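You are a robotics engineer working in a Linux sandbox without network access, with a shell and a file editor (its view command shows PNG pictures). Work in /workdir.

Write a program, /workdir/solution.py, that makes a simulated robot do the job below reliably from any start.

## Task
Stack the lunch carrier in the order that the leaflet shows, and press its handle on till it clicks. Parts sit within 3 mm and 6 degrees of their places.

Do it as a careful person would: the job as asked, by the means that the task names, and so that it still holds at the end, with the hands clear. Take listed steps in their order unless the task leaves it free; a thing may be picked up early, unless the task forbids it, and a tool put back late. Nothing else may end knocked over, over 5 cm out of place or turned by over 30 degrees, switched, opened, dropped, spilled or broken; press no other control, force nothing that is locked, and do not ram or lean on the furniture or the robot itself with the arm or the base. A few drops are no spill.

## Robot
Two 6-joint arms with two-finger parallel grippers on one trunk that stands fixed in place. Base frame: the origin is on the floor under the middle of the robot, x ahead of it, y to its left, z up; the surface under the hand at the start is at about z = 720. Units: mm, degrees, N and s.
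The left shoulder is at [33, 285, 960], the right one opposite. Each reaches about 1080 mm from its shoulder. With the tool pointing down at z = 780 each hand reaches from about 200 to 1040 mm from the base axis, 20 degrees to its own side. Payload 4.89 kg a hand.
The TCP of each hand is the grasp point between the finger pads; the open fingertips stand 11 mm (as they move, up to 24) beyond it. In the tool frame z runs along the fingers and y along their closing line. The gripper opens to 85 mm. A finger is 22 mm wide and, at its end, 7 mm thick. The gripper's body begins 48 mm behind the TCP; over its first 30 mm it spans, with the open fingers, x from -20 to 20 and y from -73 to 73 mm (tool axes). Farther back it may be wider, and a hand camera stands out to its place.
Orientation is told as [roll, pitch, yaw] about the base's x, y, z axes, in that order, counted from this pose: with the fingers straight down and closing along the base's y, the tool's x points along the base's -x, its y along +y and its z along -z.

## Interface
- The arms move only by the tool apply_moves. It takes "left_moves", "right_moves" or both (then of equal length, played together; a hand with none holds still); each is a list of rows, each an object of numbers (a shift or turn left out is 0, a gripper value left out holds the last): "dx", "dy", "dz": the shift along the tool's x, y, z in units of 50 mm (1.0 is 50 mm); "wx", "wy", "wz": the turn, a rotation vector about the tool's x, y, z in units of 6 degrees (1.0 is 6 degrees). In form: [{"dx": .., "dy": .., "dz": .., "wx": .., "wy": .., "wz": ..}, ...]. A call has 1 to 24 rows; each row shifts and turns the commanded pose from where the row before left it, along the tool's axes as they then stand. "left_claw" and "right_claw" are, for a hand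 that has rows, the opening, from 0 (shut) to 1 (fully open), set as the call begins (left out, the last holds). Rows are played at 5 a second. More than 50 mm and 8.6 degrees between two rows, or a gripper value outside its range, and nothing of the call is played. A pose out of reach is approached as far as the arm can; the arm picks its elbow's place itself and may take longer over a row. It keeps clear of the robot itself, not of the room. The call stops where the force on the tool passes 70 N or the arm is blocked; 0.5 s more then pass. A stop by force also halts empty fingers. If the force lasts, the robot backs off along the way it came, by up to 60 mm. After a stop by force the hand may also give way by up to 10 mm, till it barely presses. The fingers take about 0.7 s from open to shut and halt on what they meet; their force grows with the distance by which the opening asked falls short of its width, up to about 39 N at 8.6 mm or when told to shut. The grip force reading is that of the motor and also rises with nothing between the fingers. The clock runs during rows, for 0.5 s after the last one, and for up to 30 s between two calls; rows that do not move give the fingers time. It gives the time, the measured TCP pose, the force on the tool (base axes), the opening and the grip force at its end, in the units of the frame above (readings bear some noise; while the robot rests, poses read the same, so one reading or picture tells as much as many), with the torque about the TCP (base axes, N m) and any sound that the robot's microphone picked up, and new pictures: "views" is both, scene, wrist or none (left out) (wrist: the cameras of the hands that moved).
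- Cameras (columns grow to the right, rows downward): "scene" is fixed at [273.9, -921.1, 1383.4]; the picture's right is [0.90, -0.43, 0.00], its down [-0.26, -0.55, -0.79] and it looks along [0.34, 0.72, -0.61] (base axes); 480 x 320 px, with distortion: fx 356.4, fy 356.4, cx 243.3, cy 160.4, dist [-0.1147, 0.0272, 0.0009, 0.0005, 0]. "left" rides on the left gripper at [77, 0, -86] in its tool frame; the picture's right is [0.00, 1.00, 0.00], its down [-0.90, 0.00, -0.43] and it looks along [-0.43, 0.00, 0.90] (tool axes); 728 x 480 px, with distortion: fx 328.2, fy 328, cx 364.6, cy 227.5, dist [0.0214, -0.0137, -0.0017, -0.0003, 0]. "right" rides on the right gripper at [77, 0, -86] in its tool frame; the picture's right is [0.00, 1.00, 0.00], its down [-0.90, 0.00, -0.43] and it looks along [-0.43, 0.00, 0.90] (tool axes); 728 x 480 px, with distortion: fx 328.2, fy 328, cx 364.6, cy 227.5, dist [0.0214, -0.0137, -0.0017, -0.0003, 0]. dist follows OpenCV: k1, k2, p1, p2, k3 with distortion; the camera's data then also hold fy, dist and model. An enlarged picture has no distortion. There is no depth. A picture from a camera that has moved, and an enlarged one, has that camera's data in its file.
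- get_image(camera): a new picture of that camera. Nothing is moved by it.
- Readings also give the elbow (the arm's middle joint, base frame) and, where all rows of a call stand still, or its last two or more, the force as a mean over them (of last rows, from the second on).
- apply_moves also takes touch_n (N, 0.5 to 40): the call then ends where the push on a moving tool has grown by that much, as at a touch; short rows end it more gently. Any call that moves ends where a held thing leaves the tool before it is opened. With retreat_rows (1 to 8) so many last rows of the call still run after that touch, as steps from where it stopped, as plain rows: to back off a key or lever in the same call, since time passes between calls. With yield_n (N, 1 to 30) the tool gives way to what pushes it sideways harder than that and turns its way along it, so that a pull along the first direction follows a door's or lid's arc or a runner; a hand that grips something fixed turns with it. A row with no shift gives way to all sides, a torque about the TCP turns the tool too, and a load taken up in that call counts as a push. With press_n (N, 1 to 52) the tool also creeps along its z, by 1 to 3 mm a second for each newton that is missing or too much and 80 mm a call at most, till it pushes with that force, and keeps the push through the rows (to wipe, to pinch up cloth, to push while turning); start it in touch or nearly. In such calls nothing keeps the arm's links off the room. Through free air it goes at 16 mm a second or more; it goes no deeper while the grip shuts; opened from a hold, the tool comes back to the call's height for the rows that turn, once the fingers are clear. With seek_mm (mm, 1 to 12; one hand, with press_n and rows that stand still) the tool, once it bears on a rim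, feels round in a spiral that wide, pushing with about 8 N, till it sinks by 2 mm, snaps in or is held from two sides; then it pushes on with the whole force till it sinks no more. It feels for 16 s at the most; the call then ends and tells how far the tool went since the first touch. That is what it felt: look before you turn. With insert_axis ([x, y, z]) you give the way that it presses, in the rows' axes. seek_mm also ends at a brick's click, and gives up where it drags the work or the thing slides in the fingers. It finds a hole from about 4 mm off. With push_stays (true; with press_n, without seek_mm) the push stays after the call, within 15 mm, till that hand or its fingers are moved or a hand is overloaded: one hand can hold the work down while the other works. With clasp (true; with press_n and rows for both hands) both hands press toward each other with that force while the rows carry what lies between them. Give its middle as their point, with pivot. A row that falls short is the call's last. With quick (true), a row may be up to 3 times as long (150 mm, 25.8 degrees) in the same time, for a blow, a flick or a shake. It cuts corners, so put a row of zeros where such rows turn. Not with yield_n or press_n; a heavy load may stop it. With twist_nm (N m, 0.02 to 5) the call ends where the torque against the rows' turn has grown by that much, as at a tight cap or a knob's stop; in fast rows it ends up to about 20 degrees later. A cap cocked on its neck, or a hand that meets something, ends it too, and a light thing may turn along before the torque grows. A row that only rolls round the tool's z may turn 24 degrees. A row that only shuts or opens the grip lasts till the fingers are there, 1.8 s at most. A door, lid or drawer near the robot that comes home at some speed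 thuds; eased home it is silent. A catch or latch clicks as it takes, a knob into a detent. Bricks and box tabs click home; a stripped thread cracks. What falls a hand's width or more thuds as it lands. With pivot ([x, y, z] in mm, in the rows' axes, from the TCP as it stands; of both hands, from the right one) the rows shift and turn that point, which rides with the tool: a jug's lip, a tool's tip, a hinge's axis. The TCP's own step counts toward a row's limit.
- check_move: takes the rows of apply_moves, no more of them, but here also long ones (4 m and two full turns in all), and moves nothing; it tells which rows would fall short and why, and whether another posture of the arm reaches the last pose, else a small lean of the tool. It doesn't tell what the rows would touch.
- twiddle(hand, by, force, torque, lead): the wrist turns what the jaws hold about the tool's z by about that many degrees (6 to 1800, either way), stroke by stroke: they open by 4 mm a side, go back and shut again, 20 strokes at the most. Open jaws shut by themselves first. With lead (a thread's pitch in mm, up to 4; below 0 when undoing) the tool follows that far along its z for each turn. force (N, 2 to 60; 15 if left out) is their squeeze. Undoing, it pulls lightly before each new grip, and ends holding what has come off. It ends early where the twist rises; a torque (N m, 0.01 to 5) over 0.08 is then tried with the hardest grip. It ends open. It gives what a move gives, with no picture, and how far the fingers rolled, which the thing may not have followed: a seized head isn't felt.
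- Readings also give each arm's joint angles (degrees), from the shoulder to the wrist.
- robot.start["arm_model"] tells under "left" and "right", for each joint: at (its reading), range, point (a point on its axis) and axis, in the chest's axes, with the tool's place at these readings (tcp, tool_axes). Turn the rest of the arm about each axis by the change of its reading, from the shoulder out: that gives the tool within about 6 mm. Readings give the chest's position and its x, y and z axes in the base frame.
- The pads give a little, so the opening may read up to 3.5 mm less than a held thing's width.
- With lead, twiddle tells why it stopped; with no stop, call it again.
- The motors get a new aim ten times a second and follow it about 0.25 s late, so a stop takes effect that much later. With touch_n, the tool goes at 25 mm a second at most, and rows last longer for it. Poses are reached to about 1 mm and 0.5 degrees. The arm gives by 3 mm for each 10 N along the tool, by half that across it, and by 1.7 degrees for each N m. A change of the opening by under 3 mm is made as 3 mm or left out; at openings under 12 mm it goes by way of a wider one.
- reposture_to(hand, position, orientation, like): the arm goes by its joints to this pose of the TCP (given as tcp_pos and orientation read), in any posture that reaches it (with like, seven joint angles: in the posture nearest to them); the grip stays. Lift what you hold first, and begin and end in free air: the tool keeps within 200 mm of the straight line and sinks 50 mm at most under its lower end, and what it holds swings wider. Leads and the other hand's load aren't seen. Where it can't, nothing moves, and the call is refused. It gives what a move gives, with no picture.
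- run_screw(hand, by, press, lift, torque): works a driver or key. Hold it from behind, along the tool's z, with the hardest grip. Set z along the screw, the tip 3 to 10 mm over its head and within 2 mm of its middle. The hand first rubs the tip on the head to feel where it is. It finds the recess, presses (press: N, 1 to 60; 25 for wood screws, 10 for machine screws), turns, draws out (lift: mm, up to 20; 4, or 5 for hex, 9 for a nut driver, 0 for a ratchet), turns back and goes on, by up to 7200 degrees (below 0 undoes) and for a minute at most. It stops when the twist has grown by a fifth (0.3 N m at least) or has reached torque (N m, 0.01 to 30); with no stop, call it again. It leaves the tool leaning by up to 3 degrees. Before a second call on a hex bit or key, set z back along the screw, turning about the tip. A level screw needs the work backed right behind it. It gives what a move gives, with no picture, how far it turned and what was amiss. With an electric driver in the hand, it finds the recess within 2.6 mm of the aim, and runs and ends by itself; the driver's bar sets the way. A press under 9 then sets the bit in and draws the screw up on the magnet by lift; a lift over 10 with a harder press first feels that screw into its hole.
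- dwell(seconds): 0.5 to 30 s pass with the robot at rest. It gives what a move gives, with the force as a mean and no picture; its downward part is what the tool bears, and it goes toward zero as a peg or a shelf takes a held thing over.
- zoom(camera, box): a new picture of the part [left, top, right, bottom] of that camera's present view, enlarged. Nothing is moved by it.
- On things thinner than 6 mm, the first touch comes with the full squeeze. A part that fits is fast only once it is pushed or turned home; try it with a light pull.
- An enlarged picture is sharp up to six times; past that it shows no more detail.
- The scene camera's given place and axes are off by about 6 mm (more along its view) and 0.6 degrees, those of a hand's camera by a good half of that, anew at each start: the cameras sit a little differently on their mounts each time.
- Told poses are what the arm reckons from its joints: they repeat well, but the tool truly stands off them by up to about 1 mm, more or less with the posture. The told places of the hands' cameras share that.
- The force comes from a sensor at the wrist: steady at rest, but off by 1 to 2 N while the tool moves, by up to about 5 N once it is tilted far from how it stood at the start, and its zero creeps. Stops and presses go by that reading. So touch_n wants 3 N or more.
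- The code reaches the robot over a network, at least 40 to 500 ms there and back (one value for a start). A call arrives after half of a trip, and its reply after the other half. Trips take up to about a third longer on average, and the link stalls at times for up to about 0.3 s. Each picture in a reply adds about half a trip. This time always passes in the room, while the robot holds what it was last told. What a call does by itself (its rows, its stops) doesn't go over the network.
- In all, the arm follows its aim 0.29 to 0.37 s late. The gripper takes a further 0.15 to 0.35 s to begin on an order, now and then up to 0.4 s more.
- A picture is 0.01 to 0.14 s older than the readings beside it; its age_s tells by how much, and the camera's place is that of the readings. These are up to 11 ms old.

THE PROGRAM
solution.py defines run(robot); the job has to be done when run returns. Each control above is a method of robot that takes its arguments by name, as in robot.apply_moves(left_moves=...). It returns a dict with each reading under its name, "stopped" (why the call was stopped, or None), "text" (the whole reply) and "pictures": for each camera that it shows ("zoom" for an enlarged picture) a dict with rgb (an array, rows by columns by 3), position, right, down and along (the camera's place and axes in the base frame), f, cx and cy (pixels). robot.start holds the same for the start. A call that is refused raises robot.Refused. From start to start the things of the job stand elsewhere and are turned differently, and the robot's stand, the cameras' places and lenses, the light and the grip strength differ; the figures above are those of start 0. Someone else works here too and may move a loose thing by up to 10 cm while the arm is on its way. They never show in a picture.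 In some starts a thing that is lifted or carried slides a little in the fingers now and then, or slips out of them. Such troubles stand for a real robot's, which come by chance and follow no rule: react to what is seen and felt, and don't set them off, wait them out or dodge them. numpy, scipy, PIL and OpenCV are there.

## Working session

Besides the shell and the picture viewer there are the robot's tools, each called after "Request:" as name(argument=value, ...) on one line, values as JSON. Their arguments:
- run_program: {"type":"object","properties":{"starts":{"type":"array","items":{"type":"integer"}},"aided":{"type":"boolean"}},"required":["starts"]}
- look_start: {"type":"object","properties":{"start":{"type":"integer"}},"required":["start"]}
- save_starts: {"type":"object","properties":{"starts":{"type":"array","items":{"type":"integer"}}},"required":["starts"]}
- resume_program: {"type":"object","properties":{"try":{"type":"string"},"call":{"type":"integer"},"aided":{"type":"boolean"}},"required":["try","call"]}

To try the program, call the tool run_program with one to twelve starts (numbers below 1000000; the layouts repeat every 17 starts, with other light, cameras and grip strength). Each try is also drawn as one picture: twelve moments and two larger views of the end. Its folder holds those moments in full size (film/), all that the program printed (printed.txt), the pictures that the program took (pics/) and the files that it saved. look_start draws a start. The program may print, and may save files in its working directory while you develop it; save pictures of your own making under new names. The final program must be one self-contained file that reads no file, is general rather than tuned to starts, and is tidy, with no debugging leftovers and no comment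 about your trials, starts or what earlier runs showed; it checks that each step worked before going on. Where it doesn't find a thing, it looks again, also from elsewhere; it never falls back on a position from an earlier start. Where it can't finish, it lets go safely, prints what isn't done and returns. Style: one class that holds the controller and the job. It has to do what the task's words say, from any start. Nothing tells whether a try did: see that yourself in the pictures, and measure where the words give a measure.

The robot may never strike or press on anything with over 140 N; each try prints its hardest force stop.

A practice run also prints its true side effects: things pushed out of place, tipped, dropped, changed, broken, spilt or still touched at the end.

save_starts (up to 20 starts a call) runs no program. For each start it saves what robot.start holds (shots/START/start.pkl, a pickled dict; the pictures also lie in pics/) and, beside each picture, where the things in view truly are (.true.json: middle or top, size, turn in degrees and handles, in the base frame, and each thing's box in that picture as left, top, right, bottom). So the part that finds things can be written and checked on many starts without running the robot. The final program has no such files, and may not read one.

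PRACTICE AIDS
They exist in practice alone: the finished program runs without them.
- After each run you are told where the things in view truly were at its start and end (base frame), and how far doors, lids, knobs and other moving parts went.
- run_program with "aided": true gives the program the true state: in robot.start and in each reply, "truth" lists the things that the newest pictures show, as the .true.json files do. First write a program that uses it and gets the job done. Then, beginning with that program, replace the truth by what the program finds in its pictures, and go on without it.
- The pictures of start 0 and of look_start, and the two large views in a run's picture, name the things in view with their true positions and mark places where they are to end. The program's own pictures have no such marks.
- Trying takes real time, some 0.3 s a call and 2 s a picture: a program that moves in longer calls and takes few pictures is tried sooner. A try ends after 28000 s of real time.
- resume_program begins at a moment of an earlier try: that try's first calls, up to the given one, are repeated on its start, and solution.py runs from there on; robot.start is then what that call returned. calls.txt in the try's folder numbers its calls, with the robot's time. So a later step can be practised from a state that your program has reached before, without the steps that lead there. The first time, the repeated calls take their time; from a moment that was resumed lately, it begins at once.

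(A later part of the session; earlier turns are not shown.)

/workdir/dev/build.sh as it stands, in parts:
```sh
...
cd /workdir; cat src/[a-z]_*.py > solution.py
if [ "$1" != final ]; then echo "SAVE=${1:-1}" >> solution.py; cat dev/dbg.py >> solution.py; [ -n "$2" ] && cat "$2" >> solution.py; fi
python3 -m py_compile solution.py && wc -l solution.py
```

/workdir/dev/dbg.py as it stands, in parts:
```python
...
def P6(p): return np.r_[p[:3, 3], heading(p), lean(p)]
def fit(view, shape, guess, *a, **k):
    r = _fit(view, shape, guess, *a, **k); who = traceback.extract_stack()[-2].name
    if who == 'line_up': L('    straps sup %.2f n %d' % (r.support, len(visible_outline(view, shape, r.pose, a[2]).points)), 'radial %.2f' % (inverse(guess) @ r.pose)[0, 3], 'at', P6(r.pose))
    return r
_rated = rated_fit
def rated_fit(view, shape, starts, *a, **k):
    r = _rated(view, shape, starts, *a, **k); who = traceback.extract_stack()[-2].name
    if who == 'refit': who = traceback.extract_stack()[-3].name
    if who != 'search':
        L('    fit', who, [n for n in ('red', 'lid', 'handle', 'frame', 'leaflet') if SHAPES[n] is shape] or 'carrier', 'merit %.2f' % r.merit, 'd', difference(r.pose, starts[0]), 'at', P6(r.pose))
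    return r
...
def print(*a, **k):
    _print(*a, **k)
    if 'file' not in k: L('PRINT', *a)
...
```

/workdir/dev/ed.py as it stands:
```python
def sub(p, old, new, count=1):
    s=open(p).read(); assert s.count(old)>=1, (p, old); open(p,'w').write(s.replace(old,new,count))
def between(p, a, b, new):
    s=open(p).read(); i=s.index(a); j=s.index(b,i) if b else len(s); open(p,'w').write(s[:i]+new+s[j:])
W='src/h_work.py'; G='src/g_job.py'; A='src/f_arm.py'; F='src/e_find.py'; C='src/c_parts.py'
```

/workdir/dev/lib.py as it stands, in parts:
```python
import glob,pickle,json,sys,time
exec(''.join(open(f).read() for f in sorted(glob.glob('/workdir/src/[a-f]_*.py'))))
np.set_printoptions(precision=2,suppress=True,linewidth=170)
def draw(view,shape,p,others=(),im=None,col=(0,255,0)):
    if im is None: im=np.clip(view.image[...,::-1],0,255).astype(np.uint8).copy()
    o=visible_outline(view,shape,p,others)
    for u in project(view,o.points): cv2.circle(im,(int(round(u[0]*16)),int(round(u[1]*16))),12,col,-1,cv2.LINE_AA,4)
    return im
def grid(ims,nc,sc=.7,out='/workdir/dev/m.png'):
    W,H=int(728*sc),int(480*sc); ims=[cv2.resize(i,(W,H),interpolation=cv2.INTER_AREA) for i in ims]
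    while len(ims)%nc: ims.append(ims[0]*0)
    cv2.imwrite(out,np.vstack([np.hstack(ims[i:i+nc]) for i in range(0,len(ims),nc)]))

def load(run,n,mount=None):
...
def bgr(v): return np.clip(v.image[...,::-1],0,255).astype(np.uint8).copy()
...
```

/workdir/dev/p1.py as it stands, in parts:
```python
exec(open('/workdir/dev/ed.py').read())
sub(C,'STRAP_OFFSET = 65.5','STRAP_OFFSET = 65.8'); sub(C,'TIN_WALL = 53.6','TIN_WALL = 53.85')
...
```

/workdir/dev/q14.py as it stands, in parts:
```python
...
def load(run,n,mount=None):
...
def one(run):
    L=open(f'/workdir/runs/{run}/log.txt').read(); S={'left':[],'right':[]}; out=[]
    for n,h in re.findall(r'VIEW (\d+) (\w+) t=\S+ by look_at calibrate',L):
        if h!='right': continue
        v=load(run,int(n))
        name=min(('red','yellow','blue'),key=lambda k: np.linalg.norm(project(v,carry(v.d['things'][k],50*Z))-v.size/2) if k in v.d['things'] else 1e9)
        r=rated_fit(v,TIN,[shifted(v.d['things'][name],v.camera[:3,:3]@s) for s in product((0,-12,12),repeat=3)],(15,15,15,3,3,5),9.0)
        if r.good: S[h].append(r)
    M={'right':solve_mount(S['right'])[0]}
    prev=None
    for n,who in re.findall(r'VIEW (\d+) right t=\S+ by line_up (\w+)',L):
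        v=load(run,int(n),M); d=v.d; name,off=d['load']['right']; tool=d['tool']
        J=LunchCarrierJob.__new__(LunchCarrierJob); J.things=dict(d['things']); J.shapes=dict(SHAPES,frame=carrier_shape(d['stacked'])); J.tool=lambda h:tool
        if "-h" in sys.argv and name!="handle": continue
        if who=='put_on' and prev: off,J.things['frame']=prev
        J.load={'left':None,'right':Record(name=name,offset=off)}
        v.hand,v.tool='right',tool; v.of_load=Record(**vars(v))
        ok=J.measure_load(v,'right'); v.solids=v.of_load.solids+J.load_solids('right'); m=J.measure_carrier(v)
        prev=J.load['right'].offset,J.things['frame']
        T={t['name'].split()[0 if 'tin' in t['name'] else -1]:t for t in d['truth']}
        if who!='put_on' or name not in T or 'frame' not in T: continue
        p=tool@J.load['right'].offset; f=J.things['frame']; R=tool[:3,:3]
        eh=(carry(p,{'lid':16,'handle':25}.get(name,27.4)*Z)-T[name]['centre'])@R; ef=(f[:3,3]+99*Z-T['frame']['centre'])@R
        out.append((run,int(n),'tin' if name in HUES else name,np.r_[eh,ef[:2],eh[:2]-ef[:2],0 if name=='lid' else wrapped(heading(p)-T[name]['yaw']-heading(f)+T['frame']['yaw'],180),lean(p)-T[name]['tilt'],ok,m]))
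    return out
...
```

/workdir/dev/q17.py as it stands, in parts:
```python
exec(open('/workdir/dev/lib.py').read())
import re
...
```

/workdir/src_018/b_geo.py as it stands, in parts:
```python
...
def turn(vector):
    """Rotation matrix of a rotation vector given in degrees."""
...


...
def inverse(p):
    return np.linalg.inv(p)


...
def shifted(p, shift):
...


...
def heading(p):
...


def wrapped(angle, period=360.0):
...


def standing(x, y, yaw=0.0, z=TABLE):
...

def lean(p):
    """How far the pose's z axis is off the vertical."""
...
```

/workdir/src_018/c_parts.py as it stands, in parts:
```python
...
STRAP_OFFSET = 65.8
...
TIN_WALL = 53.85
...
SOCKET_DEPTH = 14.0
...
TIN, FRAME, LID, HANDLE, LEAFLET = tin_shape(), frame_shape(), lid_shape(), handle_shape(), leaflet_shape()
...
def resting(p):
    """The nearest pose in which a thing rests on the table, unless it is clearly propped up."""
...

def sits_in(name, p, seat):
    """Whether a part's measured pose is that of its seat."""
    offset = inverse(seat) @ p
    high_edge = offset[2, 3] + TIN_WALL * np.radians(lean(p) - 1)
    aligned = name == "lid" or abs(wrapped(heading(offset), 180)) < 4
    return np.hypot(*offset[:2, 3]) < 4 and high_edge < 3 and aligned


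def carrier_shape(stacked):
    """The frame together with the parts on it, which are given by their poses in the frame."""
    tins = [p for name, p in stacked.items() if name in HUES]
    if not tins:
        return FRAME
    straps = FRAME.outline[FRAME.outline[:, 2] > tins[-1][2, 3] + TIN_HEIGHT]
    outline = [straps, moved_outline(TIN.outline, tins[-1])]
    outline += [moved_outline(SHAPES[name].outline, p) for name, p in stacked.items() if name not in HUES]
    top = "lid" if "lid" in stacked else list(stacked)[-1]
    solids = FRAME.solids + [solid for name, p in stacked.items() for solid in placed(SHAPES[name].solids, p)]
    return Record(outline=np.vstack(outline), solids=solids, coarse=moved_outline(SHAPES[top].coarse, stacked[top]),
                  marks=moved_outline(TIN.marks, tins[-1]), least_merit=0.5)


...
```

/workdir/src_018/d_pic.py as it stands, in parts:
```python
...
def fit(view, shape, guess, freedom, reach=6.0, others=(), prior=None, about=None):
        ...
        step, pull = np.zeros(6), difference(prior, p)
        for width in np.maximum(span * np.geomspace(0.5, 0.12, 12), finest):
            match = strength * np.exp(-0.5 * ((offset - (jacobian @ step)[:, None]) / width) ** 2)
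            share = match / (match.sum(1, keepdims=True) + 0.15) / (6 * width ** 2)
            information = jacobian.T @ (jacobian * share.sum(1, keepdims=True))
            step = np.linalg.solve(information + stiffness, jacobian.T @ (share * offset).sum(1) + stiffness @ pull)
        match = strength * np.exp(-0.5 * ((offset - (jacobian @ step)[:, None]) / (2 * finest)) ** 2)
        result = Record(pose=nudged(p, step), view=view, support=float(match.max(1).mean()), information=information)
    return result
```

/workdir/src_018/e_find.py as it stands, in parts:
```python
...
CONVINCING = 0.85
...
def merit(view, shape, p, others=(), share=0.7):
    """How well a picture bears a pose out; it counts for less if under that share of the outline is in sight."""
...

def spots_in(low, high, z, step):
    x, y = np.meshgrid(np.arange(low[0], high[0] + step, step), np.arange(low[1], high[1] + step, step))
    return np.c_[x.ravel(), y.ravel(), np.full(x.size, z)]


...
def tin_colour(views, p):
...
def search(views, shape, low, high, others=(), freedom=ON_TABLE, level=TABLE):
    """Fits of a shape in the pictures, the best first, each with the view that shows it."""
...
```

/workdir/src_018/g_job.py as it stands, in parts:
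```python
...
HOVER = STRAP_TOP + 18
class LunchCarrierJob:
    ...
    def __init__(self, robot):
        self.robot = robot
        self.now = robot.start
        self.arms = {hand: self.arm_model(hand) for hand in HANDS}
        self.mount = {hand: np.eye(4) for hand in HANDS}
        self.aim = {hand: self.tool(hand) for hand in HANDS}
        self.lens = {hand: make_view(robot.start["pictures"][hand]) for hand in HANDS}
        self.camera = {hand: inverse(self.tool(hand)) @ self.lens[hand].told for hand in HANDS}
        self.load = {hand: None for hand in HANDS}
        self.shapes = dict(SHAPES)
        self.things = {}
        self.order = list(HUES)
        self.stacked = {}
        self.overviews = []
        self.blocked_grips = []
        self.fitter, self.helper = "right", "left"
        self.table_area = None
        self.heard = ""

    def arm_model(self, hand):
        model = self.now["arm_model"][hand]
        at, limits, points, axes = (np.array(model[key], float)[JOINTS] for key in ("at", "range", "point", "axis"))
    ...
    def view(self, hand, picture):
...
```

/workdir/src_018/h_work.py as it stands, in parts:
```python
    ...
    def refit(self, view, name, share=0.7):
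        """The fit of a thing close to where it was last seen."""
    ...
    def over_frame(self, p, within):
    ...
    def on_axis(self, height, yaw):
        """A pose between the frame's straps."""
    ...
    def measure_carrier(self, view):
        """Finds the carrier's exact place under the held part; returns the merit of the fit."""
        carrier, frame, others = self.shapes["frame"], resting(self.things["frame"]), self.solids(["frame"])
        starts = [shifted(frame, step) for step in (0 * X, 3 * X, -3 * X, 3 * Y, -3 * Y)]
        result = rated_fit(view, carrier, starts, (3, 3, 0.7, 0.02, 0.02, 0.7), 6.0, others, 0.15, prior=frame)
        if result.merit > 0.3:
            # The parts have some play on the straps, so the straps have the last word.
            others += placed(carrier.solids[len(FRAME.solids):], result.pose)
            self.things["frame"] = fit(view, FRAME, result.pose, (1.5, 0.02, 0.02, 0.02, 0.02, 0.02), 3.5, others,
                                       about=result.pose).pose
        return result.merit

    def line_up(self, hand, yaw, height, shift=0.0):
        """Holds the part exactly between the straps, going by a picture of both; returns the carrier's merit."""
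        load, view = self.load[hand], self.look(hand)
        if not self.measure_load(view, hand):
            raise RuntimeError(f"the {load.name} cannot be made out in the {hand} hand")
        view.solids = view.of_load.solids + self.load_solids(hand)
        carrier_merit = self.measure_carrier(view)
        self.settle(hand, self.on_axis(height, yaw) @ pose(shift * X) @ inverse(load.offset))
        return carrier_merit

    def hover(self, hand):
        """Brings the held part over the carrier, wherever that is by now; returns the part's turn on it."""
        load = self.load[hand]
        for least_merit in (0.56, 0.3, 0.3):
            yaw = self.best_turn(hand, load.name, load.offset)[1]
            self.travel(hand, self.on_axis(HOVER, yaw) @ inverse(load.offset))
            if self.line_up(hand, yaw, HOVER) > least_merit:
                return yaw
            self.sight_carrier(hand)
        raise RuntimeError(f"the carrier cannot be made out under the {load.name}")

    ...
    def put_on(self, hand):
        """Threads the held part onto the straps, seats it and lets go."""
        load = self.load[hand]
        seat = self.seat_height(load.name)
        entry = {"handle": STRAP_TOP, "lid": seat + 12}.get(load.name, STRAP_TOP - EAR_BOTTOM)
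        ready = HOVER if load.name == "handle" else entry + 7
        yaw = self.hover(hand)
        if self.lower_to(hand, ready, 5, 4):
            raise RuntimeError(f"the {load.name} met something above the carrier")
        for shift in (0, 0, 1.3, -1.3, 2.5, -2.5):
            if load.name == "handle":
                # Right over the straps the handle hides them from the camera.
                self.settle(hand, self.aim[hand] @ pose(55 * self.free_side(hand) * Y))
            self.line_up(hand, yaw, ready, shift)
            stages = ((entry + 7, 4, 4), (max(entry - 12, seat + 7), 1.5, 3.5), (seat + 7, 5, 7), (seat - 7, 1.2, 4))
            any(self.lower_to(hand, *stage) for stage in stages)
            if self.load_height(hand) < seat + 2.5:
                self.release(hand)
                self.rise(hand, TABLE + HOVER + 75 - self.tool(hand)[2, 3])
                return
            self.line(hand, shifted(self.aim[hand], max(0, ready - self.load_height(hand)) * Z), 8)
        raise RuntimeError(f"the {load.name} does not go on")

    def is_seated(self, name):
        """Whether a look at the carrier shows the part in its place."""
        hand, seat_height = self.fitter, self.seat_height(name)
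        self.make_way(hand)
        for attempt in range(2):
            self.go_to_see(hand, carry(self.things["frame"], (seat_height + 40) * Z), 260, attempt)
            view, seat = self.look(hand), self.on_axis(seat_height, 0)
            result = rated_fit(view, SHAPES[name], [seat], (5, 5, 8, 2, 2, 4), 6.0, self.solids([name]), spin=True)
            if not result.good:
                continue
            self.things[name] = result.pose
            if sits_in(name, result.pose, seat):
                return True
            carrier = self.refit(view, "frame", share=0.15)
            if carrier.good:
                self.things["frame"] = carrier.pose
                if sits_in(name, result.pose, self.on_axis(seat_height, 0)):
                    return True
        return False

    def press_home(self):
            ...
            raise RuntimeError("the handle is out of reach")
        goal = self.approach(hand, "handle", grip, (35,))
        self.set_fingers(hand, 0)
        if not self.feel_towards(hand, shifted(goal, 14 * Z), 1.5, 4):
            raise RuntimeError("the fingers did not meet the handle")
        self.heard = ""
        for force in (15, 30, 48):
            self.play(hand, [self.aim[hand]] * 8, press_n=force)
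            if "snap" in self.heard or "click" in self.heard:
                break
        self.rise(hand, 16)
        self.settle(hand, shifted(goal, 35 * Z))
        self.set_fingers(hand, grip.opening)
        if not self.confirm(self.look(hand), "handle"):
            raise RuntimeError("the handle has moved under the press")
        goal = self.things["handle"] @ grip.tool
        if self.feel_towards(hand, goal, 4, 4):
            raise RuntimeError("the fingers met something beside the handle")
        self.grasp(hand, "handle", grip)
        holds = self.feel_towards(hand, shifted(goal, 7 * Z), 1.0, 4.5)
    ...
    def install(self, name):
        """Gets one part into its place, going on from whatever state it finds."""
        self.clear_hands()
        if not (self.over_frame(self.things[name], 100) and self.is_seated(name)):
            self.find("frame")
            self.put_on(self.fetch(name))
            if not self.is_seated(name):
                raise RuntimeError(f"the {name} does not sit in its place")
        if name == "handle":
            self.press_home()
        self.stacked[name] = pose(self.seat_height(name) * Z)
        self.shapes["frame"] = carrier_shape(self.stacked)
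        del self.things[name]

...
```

```bash
cd /workdir && cat > /tmp/e.py <<'EOF'
exec(open('dev/ed.py').read())
between(F,'def rated_fit(','def spots_in(','''def turn_merit(view, shape, p, others=(), share=0.15):
    """The merit of the ears and straps alone, since a round outline fits at any turn."""
    ends = Record(outline=shape.outline[np.abs(shape.outline[:, 0]) > TIN_WALL + 1], solids=shape.solids)
    return 1.0 if shape.marks is None else merit(view, ends, p, others, share)


def rated_fit(view, shape, starts, freedom, reach, others=(), share=0.7, spin=False, **options):
    """The best of the fits from several starts, with its merits and whether they are good enough.

    With spin, all turns about the thing's own axis are tried as well.
    """
    def rated(start):
        result = fit(view, shape, start, freedom, reach, others, **options)
        result.merit = merit(view, shape, result.pose, others, share)
        result.turn_merit = turn_merit(view, shape, result.pose, others)
        result.good = result.merit > shape.least_merit and result.turn_merit > 0.3
        return result

    best = rated(starts[0])
    for start in starts[1:]:
        if best.merit < CONVINCING:
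            best = max(best, rated(start), key=lambda result: result.merit)
    if spin and best.merit > 0.3 and best.turn_merit < 0.7:
        turns = (best.pose @ standing(0, 0, yaw, 0) for yaw in np.arange(-90, 90, 0.75))
        spun = rated(max(turns, key=lambda p: turn_merit(view, shape, p, others, share=0.5)))
        if spun.merit > best.merit and spun.turn_merit > max(0.4, best.turn_merit + 0.05):
            return spun
    return best


''')
between(C,'def sits_in(','def carrier_shape(','''def sits_in(name, p, seat):
    """Whether a part's measured pose is that of its seat; the handle may still rock and stand a little proud."""
    offset = inverse(seat) @ p
    if name == "handle":
        low = offset[2, 3] + STRAP_OFFSET * abs(offset[2, 0]) < SOCKET_DEPTH / 2
    else:
        low = offset[2, 3] + TIN_WALL * np.radians(lean(p) - 1) < 3
    aligned = name == "lid" or abs(wrapped(heading(offset), 180)) < 4
    return low and aligned and np.hypot(*offset[:2, 3]) < 4.5


''')
sub(W,'''under the held part; returns the merit of the fit."""''','''under the held part; returns the fit."""''')
sub(W,'''        return result.merit

    def line_up''','''        return result

    def line_up''')
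sub(W,'''returns the carrier's merit."""''','''returns the carrier's fit."""''')
sub(W,'''        carrier_merit = self.measure_carrier(view)
''','''        carrier = self.measure_carrier(view)
''')
sub(W,'''        return carrier_merit
''','''        return carrier
''')
sub(W,'''self.line_up(hand, yaw, HOVER) > least_merit''','''self.line_up(hand, yaw, HOVER).merit > least_merit''')
sub(W,'''            self.line_up(hand, yaw, ready, shift)
''','''            if self.line_up(hand, yaw, ready, shift).turn_merit < (0.3 if load.name == "handle" else 0.15):
                raise RuntimeError(f"the straps cannot be made out under the {load.name}")
''')
sub(W,'''            carrier = self.refit(view, "frame", share=0.15)
            if carrier.good:
                self.things["frame"] = carrier.pose
                if sits_in(name, result.pose, self.on_axis(seat_height, 0)):
                    return True
''','''            carrier = self.refit(view, "frame", share=0.15)
            if carrier.good and sits_in(name, result.pose, shifted(resting(carrier.pose), seat_height * Z)):
                self.things["frame"] = carrier.pose
                return True
''')
sub(W,'''            if "snap" in self.heard or "click" in self.heard:
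                break
''','''            if "snap" in self.heard or "click" in self.heard:
                self.clicked = True
                break
''')
sub(W,'''        if not (self.over_frame(self.things[name], 100) and self.is_seated(name)):
''','''        if not (self.clicked or self.over_frame(self.things[name], 100) and self.is_seated(name)):
''')
sub(G,'''        self.heard = ""

''','''        self.heard = ""
        self.clicked = False

''')
sub('dev/dbg.py',"""'merit %.2f' % r.merit, 'd'""","""'merit %.2f' % r.merit, 'd'""")
sub('dev/dbg.py',"""'at', P6(r.pose))
    return r
def solve_mount""","""'at', P6(r.pose), 'turn %.2f' % r.turn_merit)
    return r
def solve_mount""")
sub('dev/dbg.py',"who == 'line_up'","who == 'measure_carrier'")
sub('dev/q14.py',"m=J.measure_carrier(v)","m=J.measure_carrier(v).turn_merit")
EOF
python3 /tmp/e.py; grep -n "no free way" -B28 -A12 runs/018_start46/log.txt | cut -c1-200; sed 's/glob.glob(.\/workdir\/runs\/01\[35\]_\*.)/glob.glob("\/workdir\/runs\/018_*")/' dev/q14.py > dev/q18.py; python3 dev/q18.py -h -v
```

```text
6-  t=13.0 l make_way/park/travel n=14 [429.7, 519.3, 1060.3] [0.0, 0.2, 0.1] err 0.8 0.22 F [-0.4, -0.4, -0.2] w 0.0   
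7-  t=15.2 r get_bearings/survey/travel n=7 [499.8, -409.8, 1094.8] [-0.1, 8.1, 0.0] err 0.3 0.14 F [-1.1, -0.1, -0.3] w 0.0 {'right_claw': 0.0}  
8-VIEW 3 right t=15.2 by survey get_bearings
9-  t=18.2 r get_bearings/survey/travel n=9 [679.5, -540.1, 1094.9] [-0.1, 8.1, 0.0] err 0.5 0.14 F [-0.7, -0.4, -0.6] w 0.0 {'right_claw': 0.0}  
10-VIEW 4 right t=18.2 by survey get_bearings
11-  t=21.2 r get_bearings/survey/travel n=9 [799.6, -369.9, 1095.3] [-0.1, 8.1, 0.0] err 0.5 0.14 F [0.1, -0.9, -1.0] w 0.0 {'right_claw': 0.0}  
12-VIEW 5 right t=21.2 by survey get_bearings
13-  IDENT red [ 660.84 -525.19  721.45   32.64    0.17] 0.88 ([665.0, -524.0, 747.0], 33.0, 0)
14-  IDENT yellow MISSING  ([956.0, -468.0, 747.0], -96.0, 0)
15-  IDENT blue MISSING  ([833.0, 195.0, 747.0], 126.0, 0)
16-  cpu 6.0
17-  t=27.5 r <genexpr>/calibrate/travel n=10 [612.9, -515.8, 1038.4] [-0.1, 0.1, -9.8] err 0.3 0.19 F [-0.2, -0.2, -0.9] w 85.2 {'right_claw': 1.0}  
18-VIEW 6 right t=27.5 by look_at calibrate
19-    fit calibrate ['red'] merit 0.93 d [ 0.58  1.35 -1.31 -0.07  0.01  0.14] at [ 661.42 -523.84  720.14   32.79    0.23]
20-  t=31.4 r <genexpr>/calibrate/travel n=13 [539.5, -455.2, 1032.8] [0.0, 5.0, 65.0] err 0.1 0.08 F [0.5, 0.1, -0.2] w 85.2 {'right_claw': 1.0}  
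21-VIEW 7 right t=31.4 by look_at calibrate
22-    fit calibrate ['red'] merit 0.93 d [ 2.01 -2.74 -0.25 -0.3  -0.27  0.13] at [ 662.85 -527.93  721.2    32.78    0.43]
23-  t=36.1 r <genexpr>/calibrate/travel n=17 [493.7, -553.8, 1030.4] [0.2, -21.9, 10.1] err 0.5 0.23 F [0.3, -0.2, 0.1] w 85.2 {'right_claw': 1.0}  
24-VIEW 8 right t=36.1 by look_at calibrate
25-    fit calibrate ['red'] merit 0.93 d [-0.09  0.13 -2.81 -0.2  -0.09 -0.02] at [ 660.75 -525.06  718.64   32.63    0.3 ]
26-  t=39.6 r <genexpr>/calibrate/travel n=11 [607.3, -661.9, 1036.6] [0.1, 14.0, -34.8] err 0.5 0.14 F [0.3, 0.0, -1.0] w 85.2 {'right_claw': 1.0}  
27-VIEW 9 right t=39.6 by look_at calibrate
28-    fit calibrate ['red'] merit 0.93 d [ 1.04  3.02 -0.35  0.24  0.01  0.11] at [ 661.89 -522.17  721.11   32.75    0.2 ]
29-  t=43.4 r <genexpr>/calibrate/travel n=12 [664.3, -510.5, 1032.3] [0.3, -5.1, -100.0] err 0.6 0.32 F [0.0, -0.9, -0.4] w 85.2 {'right_claw': 1.0}  
30-VIEW 10 right t=43.4 by look_at calibrate
31-    fit calibrate ['red'] merit 0.92 d [ 5.24  4.02 -0.86  0.31  0.25 -0.03] at [ 666.08 -521.16  720.59   32.62    0.44]
32-MOUNT [-1.54  1.81  1.99 -0.21  0.07  0.23] dis 0.54 5
33-  t=48.0 r make_way/park/travel n=16 [430.7, -520.5, 1060.0] [-0.1, 0.0, -0.1] err 0.9 0.14 F [0.5, 0.0, -0.5] w 85.2   
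34:PRINT Trouble: the left hand has no free way to [ 511. -409. 1054.].
35-  t=52.2 l get_bearings/survey/travel n=15 [500.1, 69.5, 1095.2] [0.2, 7.9, 0.0] err 0.5 0.22 F [-0.7, 1.0, 0.6] w 0.0 {'left_claw': 0.0}  
36-VIEW 11 left t=52.2 by survey get_bearings
37-  t=55.2 l get_bearings/survey/travel n=9 [679.6, 200.4, 1094.7] [0.0, 8.1, 0.0] err 0.6 0.10 F [-0.6, 0.0, 0.3] w 0.0 {'left_claw': 0.0}  
38-VIEW 12 left t=55.2 by survey get_bearings
39-  t=59.2 l make_way/park/travel n=14 [430.0, 519.6, 1059.3] [0.1, 0.2, -0.1] err 0.8 0.25 F [-0.2, -0.6, 0.2] w 0.0   
40-  t=61.5 r get_bearings/survey/travel n=7 [500.1, -410.2, 1095.1] [0.1, 8.2, -0.1] err 0.2 0.25 F [0.6, -0.6, -1.2] w 0.0 {'right_claw': 0.0}  
41-VIEW 13 right t=61.5 by survey get_bearings
42-  t=64.4 r get_bearings/survey/travel n=9 [680.2, -540.1, 1094.8] [0.1, 8.2, -0.2] err 0.3 0.31 F [-0.3, -0.4, -0.7] w 0.0 {'right_claw': 0.0}  
43-VIEW 14 right t=64.4 by survey get_bearings
44-  t=67.3 r get_bearings/survey/travel n=9 [800.0, -369.9, 1095.6] [0.2, 7.8, -0.1] err 0.6 0.31 F [-0.7, -0.8, -0.9] w 0.0 {'right_claw': 0.0}  
45-VIEW 15 right t=67.3 by survey get_bearings
46-  IDENT red [ 664.42 -525.52  719.44   32.53    0.17] 0.9 ([665.0, -524.0, 747.0], 33.0, 0)
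      load xyz, frame xy, rel xy, yaw, lean, ok, merit
handle 18 mean [-0.67  0.17 -0.58 -0.78 -0.23  0.11  0.4  -0.48  0.19  1.    0.63] 
        std [0.68 1.27 1.96 0.73 1.05 0.54 1.14 4.26 0.59 0.   0.16] rms rel [0.55 1.2 ]
018_start37 57 [-0.32 -1.35  0.8  -0.24 -0.36 -0.08 -0.99  0.46  0.33  1.    0.67]
018_start38 64 [-0.37 -1.22  0.14  0.23  0.02 -0.6  -1.24 -0.15 -0.32  1.    0.68]
018_start38 75 [  0.17  -0.94   0.08   0.85   0.23  -0.68  -1.18 -17.83   0.66   1.     0.04]
018_start39 68 [-1.55 -1.26 -0.01 -1.77 -1.02  0.21 -0.25  0.97  0.32  1.    0.7 ]
018_start40 67 [-0.22 -0.01 -0.79 -1.21  1.43  0.99 -1.43 -1.06  0.08  1.    0.67]
018_start42 57 [ 0.27  0.57  0.48  0.19  0.65  0.08 -0.08  0.08  0.44  1.    0.8 ]
018_start43 58 [-1.43 -1.4   0.26 -0.92 -2.48 -0.51  1.07  0.29  0.2   1.    0.52]
018_start43 59 [-0.2  -1.19  0.52 -0.57 -1.95  0.37  0.76  0.18 -0.03  1.    0.52]
018_start44 73 [-0.52  1.17  0.09 -0.24  1.62 -0.27 -0.45 -0.31  0.59  1.    0.76]
018_start45 57 [-1.73  0.63 -0.58 -1.4   0.3  -0.33  0.33  0.41  0.11  1.    0.68]
018_start46 82 [-0.06 -1.56  0.74  0.03 -2.11 -0.09  0.55  0.25  0.26  1.    0.68]
018_start47 73 [-1.46  0.22  0.63 -1.46  0.01  0.    0.21  0.5   0.35  1.    0.75]
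018_start48 71 [-0.3   2.12 -5.93 -1.26 -0.16  0.96  2.28  1.42  1.98  1.    0.64]
018_start48 72 [ 0.45  1.91 -6.05 -0.86 -0.05  1.31  1.97  1.25 -0.74  1.    0.59]
018_start48 73 [-1.17  1.57 -0.15 -1.24  0.03  0.07  1.54  1.15  0.08  1.    0.63]
018_start48 74 [-1.31  1.55 -0.34 -0.98 -0.32 -0.32  1.87  0.82 -0.57  1.    0.63]
018_start48 75 [-1.07  0.98 -0.2  -1.53  0.13  0.46  0.86  1.63 -0.69  1.    0.67]
018_start48 76 [-1.26  1.33 -0.11 -1.61 -0.08  0.36  1.41  1.23  0.35  1.    0.63]
```

```bash
cd /workdir && awk '/measure_load ..handle/{f=1} f' runs/018_start48/log.txt | sed -n '/put_on\/hover\/travel/,/press_home/p' | cut -c1-210 | tail -75
```

```text
  t=470.4 r put_on/hover/travel n=40 [582.2, -251.1, 986.0] [-0.2, -0.1, 91.5] err 1.2 0.29 F [0.2, 0.2, -0.3] w 18.2   
VIEW 70 right t=470.4 by line_up hover
    fit measure_load ['handle'] merit 0.71 d [ 1.   -0.2   1.34 -0.42 -3.21  0.05] at [ 583.12 -249.65  936.39   91.59    3.25]
    fit measure_carrier carrier merit 0.73 d [ 0.83 -1.1   1.04  0.    0.    0.03] at [ 582.72 -252.58  721.04   91.29    0.  ]
  t=473.5 r hover/line_up/settle n=3 [584.1, -253.5, 984.8] [3.2, -0.8, 91.2] err 1.0 0.25 F [-0.4, -0.1, -0.2] w 18.2   
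  t=475.6 r install/put_on/settle n=7 [529.3, -253.5, 987.8] [3.2, -0.8, 91.2] err 0.9 0.19 F [0.0, -0.2, -0.7] w 18.2   
VIEW 71 right t=475.6 by line_up put_on
    fit measure_load ['handle'] merit 0.75 d [-0.32 -0.42  5.86  1.56 -0.17  0.5 ] at [ 527.22 -251.97  944.06   91.89    1.91]
    fit measure_carrier carrier merit 0.83 d [ 0.45  2.09  0.76  0.   -0.   -0.81] at [ 583.16 -250.49  720.76   90.48    0.  ]
  t=479.5 r put_on/line_up/settle n=7 [584.6, -249.7, 979.7] [3.3, 1.1, 89.7] err 0.5 0.21 F [-0.2, 0.0, -0.3] w 18.2   
  t=480.9 r feel_towards/<genexpr>/line n=3 [585.2, -249.2, 969.1] [3.3, 1.1, 89.7] err 0.5 0.16 F [0.3, -0.3, 0.1] w 18.2 {'touch_n': 4}  
  t=482.2 r feel_towards/<genexpr>/line n=10 [585.3, -249.6, 967.4] [3.3, 1.1, 89.7] err 11.7 0.12 F [0.3, -1.3, 0.2] w 18.2 {'touch_n': 3.5} stopped in row 4 (right hand): the force on the tool changed by as m
  t=483.4 r install/put_on/line n=2 [584.8, -249.7, 980.6] [3.3, 1.1, 89.7] err 0.5 0.00 F [0.2, -0.4, -0.3] w 18.2   
  t=485.5 r install/put_on/settle n=7 [529.9, -249.4, 984.0] [3.3, 1.1, 89.7] err 0.5 0.00 F [0.6, -0.4, -0.2] w 18.2   
VIEW 72 right t=485.5 by line_up put_on
    fit measure_load ['handle'] merit 0.71 d [ 0.19  0.22 -5.68 -1.53  0.14 -0.29] at [ 527.69 -249.05  934.71   90.1     1.48]
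    fit measure_carrier carrier merit 0.81 d [-0.14  0.41  0.25  0.   -0.   -0.22] at [ 583.02 -250.32  720.25   90.26    0.  ]
  t=489.4 r put_on/line_up/settle n=7 [584.4, -251.4, 985.3] [3.0, -0.5, 90.3] err 0.2 0.40 F [-0.4, -0.2, -0.6] w 18.2   
  t=490.7 r feel_towards/<genexpr>/line n=3 [584.3, -251.6, 975.3] [3.0, -0.5, 90.2] err 0.7 0.21 F [0.0, 0.0, -0.5] w 18.2 {'touch_n': 4}  
  t=493.1 r feel_towards/<genexpr>/line n=10 [584.1, -251.1, 965.1] [3.0, -0.5, 90.3] err 4.9 0.25 F [-0.1, -1.2, -0.4] w 18.2 {'touch_n': 3.5} stopped in row 9 (right hand): the force on the tool changed by as
  t=494.4 r install/put_on/line n=3 [584.1, -251.3, 985.8] [3.0, -0.5, 90.2] err 0.3 0.10 F [-0.4, -0.4, -0.3] w 18.2   
  t=496.5 r install/put_on/settle n=7 [529.5, -250.5, 989.1] [3.0, -0.5, 90.2] err 1.1 0.07 F [0.2, -0.4, -0.4] w 18.2   
VIEW 73 right t=496.5 by line_up put_on
    fit measure_load ['handle'] merit 0.73 d [ 3.45 -0.04  0.56 -0.16 -4.83 -0.2 ] at [ 530.8  -248.83  940.41   90.42    5.  ]
    fit measure_carrier carrier merit 0.81 d [-0.1   0.64  0.73  0.   -0.    0.07] at [ 582.92 -250.48  720.73   90.32    0.  ]
  t=500.3 r put_on/line_up/settle n=7 [584.7, -249.6, 984.8] [7.9, -1.0, 90.0] err 0.5 0.29 F [-0.7, -0.4, -0.5] w 18.2   
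  t=501.6 r feel_towards/<genexpr>/line n=3 [585.1, -249.5, 974.9] [7.9, -1.0, 90.0] err 0.4 0.22 F [-0.1, 0.1, 0.3] w 18.2 {'touch_n': 4}  
  t=503.8 r feel_towards/<genexpr>/line n=10 [584.7, -249.9, 967.3] [7.9, -0.8, 90.0] err 7.0 0.10 F [-0.2, 0.0, 1.1] w 18.2 {'touch_n': 3.5} stopped in row 8 (right hand): the force on the tool changed by as m
  t=505.1 r install/put_on/line n=3 [584.8, -249.7, 985.4] [7.9, -1.0, 90.0] err 0.3 0.20 F [-0.5, -0.3, -0.3] w 18.2   
  t=507.2 r install/put_on/settle n=7 [529.8, -249.5, 993.2] [7.9, -1.0, 90.0] err 0.7 0.15 F [-0.1, 0.2, -0.4] w 18.2   
VIEW 74 right t=507.2 by line_up put_on
    fit measure_load ['handle'] merit 0.72 d [ 0.14 -0.56  0.57 -0.6  -0.03  0.  ] at [ 527.68 -248.    945.14   90.17    0.25]
    fit measure_carrier carrier merit 0.83 d [ 0.4   0.26  0.15  0.   -0.   -0.02] at [ 583.32 -250.48  720.15   90.3     0.  ]
  t=511.1 r put_on/line_up/settle n=7 [585.8, -252.3, 983.8] [8.4, -1.2, 89.9] err 0.6 0.46 F [-0.4, -0.2, 0.3] w 18.2   
  t=512.4 r feel_towards/<genexpr>/line n=3 [585.6, -252.4, 973.7] [8.4, -1.2, 90.0] err 0.2 0.32 F [-0.3, -0.1, 0.5] w 18.2 {'touch_n': 4}  
  t=515.1 r feel_towards/<genexpr>/line n=10 [585.5, -252.4, 960.3] [8.3, -1.1, 90.1] err 0.9 0.23 F [0.6, -0.2, 1.4] w 18.2 {'touch_n': 3.5}  
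  t=517.1 r feel_towards/<genexpr>/line n=13 [585.2, -252.1, 955.2] [8.4, -1.2, 90.0] err 10.5 0.20 F [-0.7, -0.1, 0.7] w 18.2 {'touch_n': 4} stopped in row 7 (right hand): the force on the tool changed by as m
  t=518.6 r install/put_on/line n=4 [585.3, -251.7, 984.4] [8.4, -1.2, 90.0] err 0.4 0.00 F [-0.3, 0.3, -0.4] w 18.2   
  t=520.7 r install/put_on/settle n=7 [530.9, -251.9, 991.9] [8.4, -1.2, 90.0] err 0.6 0.00 F [0.3, 0.2, -0.5] w 18.2   
VIEW 75 right t=520.7 by line_up put_on
    fit measure_load ['handle'] merit 0.71 d [ 0.04  0.24 -0.49  0.08 -0.13  0.16] at [ 527.86 -249.86  943.35   90.36    0.32]
    fit measure_carrier carrier merit 0.85 d [-0.39  1.03  0.51  0.   -0.   -0.58] at [ 582.93 -249.98  720.51   89.72    0.  ]
  t=524.4 r put_on/line_up/settle n=7 [584.4, -248.3, 984.5] [7.8, -1.3, 89.5] err 0.8 0.37 F [-0.7, 0.4, 0.0] w 18.2   
  t=525.7 r feel_towards/<genexpr>/line n=3 [584.6, -248.4, 974.0] [7.8, -1.3, 89.5] err 0.6 0.27 F [0.4, -0.2, 0.2] w 18.2 {'touch_n': 4}  
  t=527.8 r feel_towards/<genexpr>/line n=10 [584.5, -248.1, 967.1] [7.8, -1.2, 89.5] err 6.6 0.22 F [-0.6, 0.0, 1.2] w 18.2 {'touch_n': 3.5} stopped in row 8 (right hand): the force on the tool changed by as m
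  t=529.1 r install/put_on/line n=3 [584.3, -248.2, 985.6] [7.8, -1.3, 89.5] err 0.4 0.10 F [-0.2, -0.1, -0.4] w 18.2   
  t=531.2 r install/put_on/settle n=7 [529.9, -247.6, 992.9] [7.8, -1.3, 89.5] err 0.2 0.08 F [-0.3, 0.1, -0.3] w 18.2   
VIEW 76 right t=531.2 by line_up put_on
    fit measure_load ['handle'] merit 0.74 d [ 0.15 -0.07 -0.11 -0.05 -0.16 -0.13] at [ 527.92 -245.64  944.27   89.74    0.5 ]
    fit measure_carrier carrier merit 0.82 d [ 0.18  0.49  0.33  0.   -0.   -0.16] at [ 583.11 -249.96  720.33   89.56    0.  ]
  t=535.1 r put_on/line_up/settle n=7 [585.3, -253.6, 984.8] [8.3, -1.6, 89.5] err 0.2 0.33 F [-0.6, 0.1, -0.1] w 18.2   
  t=536.4 r feel_towards/<genexpr>/line n=3 [585.4, -253.6, 974.5] [8.3, -1.6, 89.5] err 0.4 0.25 F [-0.3, 0.1, 0.4] w 18.2 {'touch_n': 4}  
  t=539.1 r feel_towards/<genexpr>/line n=10 [585.1, -253.4, 960.5] [8.3, -1.6, 89.5] err 0.6 0.18 F [-0.5, 1.0, 0.6] w 18.2 {'touch_n': 3.5}  
  t=541.2 r feel_towards/<genexpr>/line n=12 [584.9, -253.1, 955.0] [8.4, -1.5, 89.1] err 9.3 0.34 F [-0.5, 0.4, 1.3] w 18.2 {'touch_n': 4} stopped in row 8 (right hand): the force on the tool changed by as muc
  t=543.1 r put_on/release/set_fingers n=3 [584.9, -253.1, 955.0] [8.4, -1.5, 89.1] err 0.0 0.00 F [0.0, -0.3, 0.5] w 39.9 {'right_claw': 0.47058823529411764}  
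  t=544.6 r put_on/rise/line n=4 [585.4, -253.3, 1010.6] [8.3, -1.5, 89.1] err 0.7 0.10 F [-0.2, -0.3, 0.2] w 40.3   
  t=547.8 r is_seated/go_to_see/travel n=12 [600.0, -245.9, 1103.3] [0.1, 8.1, 18.3] err 0.5 0.35 F [0.1, -0.3, 0.0] w 40.3   
VIEW 77 right t=547.8 by is_seated install
    fit is_seated ['handle'] merit 0.65 d [-0.56 -1.42  1.38 -0.78  0.46 -0.28] at [ 582.55 -251.81  905.38   89.28    0.91]
  t=551.1 r press_home/approach/travel n=12 [583.5, -250.1, 1024.5] [-0.1, 0.0, 89.5] err 0.6 0.12 F [-0.2, -0.1, 0.2] w 39.9 {'right_claw': 0.47058823529411764}  
```

```bash
cd /workdir && grep -n "IDENT\|MOUNT" runs/018_start46/log.txt | head -30 | cut -c1-170; grep -c MISSING runs/018_*/log.txt runs/015_*/log.txt | tr '\n' ' '; cat > /tmp/v.py <<'EOF'
exec(open('/workdir/dev/lib.py').read())
vs=[load('018_start46',n) for n in (1,2,3,4,5)]
ims=[bgr(v) for v in vs]
for r in search(vs,TIN,np.array([300.,-820]),np.array([1200.,480]),(),(20,20,8,.5,.5,10)):
    print(r.view.d['hand'],[v is r.view for v in vs].index(True),P6(r.pose),'%.2f %.2f'%(r.merit,r.turn_merit),tin_colour([r.view],r.pose))
    draw(r.view,TIN,r.pose,im=ims[[v is r.view for v in vs].index(True)])
grid(ims,2,1.0)
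EOF
python3 /tmp/v.py
```

```text
13:  IDENT red [ 660.84 -525.19  721.45   32.64    0.17] 0.88 ([665.0, -524.0, 747.0], 33.0, 0)
14:  IDENT yellow MISSING  ([956.0, -468.0, 747.0], -96.0, 0)
15:  IDENT blue MISSING  ([833.0, 195.0, 747.0], 126.0, 0)
32:MOUNT [-1.54  1.81  1.99 -0.21  0.07  0.23] dis 0.54 5
46:  IDENT red [ 664.42 -525.52  719.44   32.53    0.17] 0.9 ([665.0, -524.0, 747.0], 33.0, 0)
47:  IDENT yellow MISSING  ([956.0, -468.0, 747.0], -96.0, 0)
48:  IDENT blue MISSING  ([833.0, 195.0, 747.0], 126.0, 0)
65:MOUNT [-1.59  2.02  1.94 -0.19  0.1   0.23] dis 0.50 5
76:MOUNT [-1.77  6.3   2.51  0.44 -0.2  -0.3 ] dis 0.57 3
77:  IDENT red [ 664.57 -525.15  719.77   32.56    0.02] 0.89 ([665.0, -524.0, 747.0], 33.0, 0)
78:  IDENT yellow MISSING  ([956.0, -468.0, 747.0], -96.0, 0)
79:  IDENT blue MISSING  ([833.0, 195.0, 747.0], 126.0, 0)
80:  IDENT lid [535.31 -21.55 718.55   0.     0.01] 0.97 ([536.0, -19.0, 736.0], -140.0, 0)
81:  IDENT leaflet [ 913.82 -141.28  720.72   -2.2     0.07] 0.85 ([1012.0, -144.0, 853.0], -92.0, 0)
82:  IDENT frame [ 748.69 -210.35  719.97   68.14    0.04] 0.74 ([749.0, -210.0, 819.0], -113.0, 0)
83:  IDENT handle [809.24 -41.19 736.04   6.51  99.98] 0.73 ([813.0, -66.0, 732.0], 6.0, 100)
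98:  IDENT yellow [ 955.63 -469.78  718.87   83.93    0.04] 0.87 ([956.0, -468.0, 747.0], -96.0, 0)
99:  IDENT blue [831.59 194.71 719.54 125.86   0.  ] 0.88 ([833.0, 195.0, 747.0], 126.0, 0)
103:  IDENT leaflet [ 913.51 -140.99  722.1    -2.23    0.04] 0.81 ([1012.0, -144.0, 853.0], -92.0, 0)
279:  IDENT lid [476.35 -66.44 720.62   0.     0.05] 0.88 ([477.0, -66.0, 736.0], -140.0, 0)
runs/018_start37/log.txt:0 runs/018_start38/log.txt:2 runs/018_start39/log.txt:2 runs/018_start40/log.txt:0 runs/018_start41/log.txt:2 runs/018_start42/log.txt:0 runs/018_start43/log.txt:3 runs/018_start44/log.txt:1 runs/018_start45/log.txt:0 runs/018_start46/log.txt:6 runs/018_start47/log.txt:1 runs/018_start48/log.txt:0 runs/015_start25/log.txt:0 runs/015_start26/log.txt:0 runs/015_start27/log.txt:1 runs/015_start28/log.txt:0 runs/015_start29/log.txt:3 runs/015_start30/log.txt:0 runs/015_start31/log.txt:0 runs/015_start32/log.txt:0 runs/015_start33/log.txt:2 runs/015_start34/log.txt:0 runs/015_start35/log.txt:1 runs/015_start36/log.txt:0 right 4 [ 660.86 -525.18  721.46   32.61    0.18] 0.86 0.80 red
right 3 [ 661.1  -525.06  719.05   32.65    0.02] 0.86 0.77 red
right 2 [ 661.68 -524.42  719.48   32.78    0.16] 0.80 0.77 red
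right 3 [ 661.32 -525.05  719.2    10.78    0.15] 0.64 0.11 None
right 4 [ 660.98 -524.98  721.87   56.78    0.21] 0.61 0.08 None
right 2 [ 661.37 -524.57  719.3     9.84    0.05] 0.60 0.15 red
left 1 [537.1   -2.8  702.68  34.92   0.15] 0.57 0.10 None
right 4 [ 932.75 -459.7   714.54   74.68    0.14] 0.55 0.07 None
left 1 [537.19  -2.64 702.81  46.23   0.15] 0.54 0.08 None
right 2 [524.96 -44.35 704.22 102.24   0.69] 0.53 0.09 None
right 2 [524.78 -44.94 704.81  17.9    0.68] 0.53 0.10 None
left 0 [ 633.44 -467.86  717.85   18.77    0.2 ] 0.51 0.22 None
right 4 [ 933.07 -459.76  714.2   101.88    0.05] 0.50 -0.04 yellow
left 0 [527.26 -11.61 700.59  21.49   0.12] 0.48 0.06 None
left 0 [527.04 -11.41 701.25  58.73   0.06] 0.48 0.03 None
left 1 [816.25 191.67 713.26 111.57   0.2 ] 0.42 0.24 None
left 1 [814.45 192.73 716.68 134.72   0.03] 0.39 0.09 None
left 0 [ 633.48 -468.39  717.2   178.03    0.25] 0.39 -0.34 None
right 2 [782.02 126.33 720.48   7.64   0.21] 0.33 0.15 blue
right 2 [783.42 129.11 718.97 135.22   0.03] 0.30 0.03 None
left 1 [929.22 -83.85 736.45  65.22   0.26] 0.26 0.11 None
right 2 [ 623.75 -520.93  729.3   150.6     0.12] 0.25 0.10 None
left 0 [ 851.43 -367.16  712.78   62.09    0.2 ] 0.25 0.07 None
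right 2 [ 627.46 -521.28  719.96  176.43    0.09] 0.24 0.07 None
left 0 [ 779.03 -252.67  734.28  159.7     0.4 ] 0.24 0.10 None
right 4 [ 945.33  -80.93  721.25 -179.23    0.44] 0.24 0.19 None
left 1 [932.66 -88.28 732.24  43.08   0.29] 0.23 0.07 None
right 4 [1119.73  -10.1   719.44   15.29    0.19] 0.23 0.18 None
right 3 [796.01 -79.79 711.67  90.94   0.5 ] 0.22 0.21 None
left 0 [ 783.57 -258.01  729.89   84.64    0.12] 0.21 0.02 None
right 3 [ 808.35 -203.08  737.4   149.35    0.4 ] 0.18 0.05 None
right 3 [ 807.22 -206.89  740.93  127.66    0.15] 0.18 -0.01 None
right 4 [943.29 -84.77 724.62 134.23   0.19] 0.18 0.00 None
right 3 [ 981.7  -191.95  728.66   16.89    0.3 ] 0.18 0.01 None
left 0 [ 847.66 -364.02  717.02   72.29    0.06] 0.17 -0.10 None
right 3 [ 990.69 -188.49  722.05   60.21    0.55] 0.16 0.05 None
right 3 [ 789.38 -101.95  722.6    18.88    0.25] 0.15 0.12 None
right 4 [1123.75   -6.55  716.27   28.74    0.16] 0.15 -0.03 None
left 1 [ 931.38 -194.61  725.99  139.77    0.12] 0.14 0.19 None
left 1 [ 934.09 -197.82  723.12   61.25    0.23] 0.10 0.09 None
```

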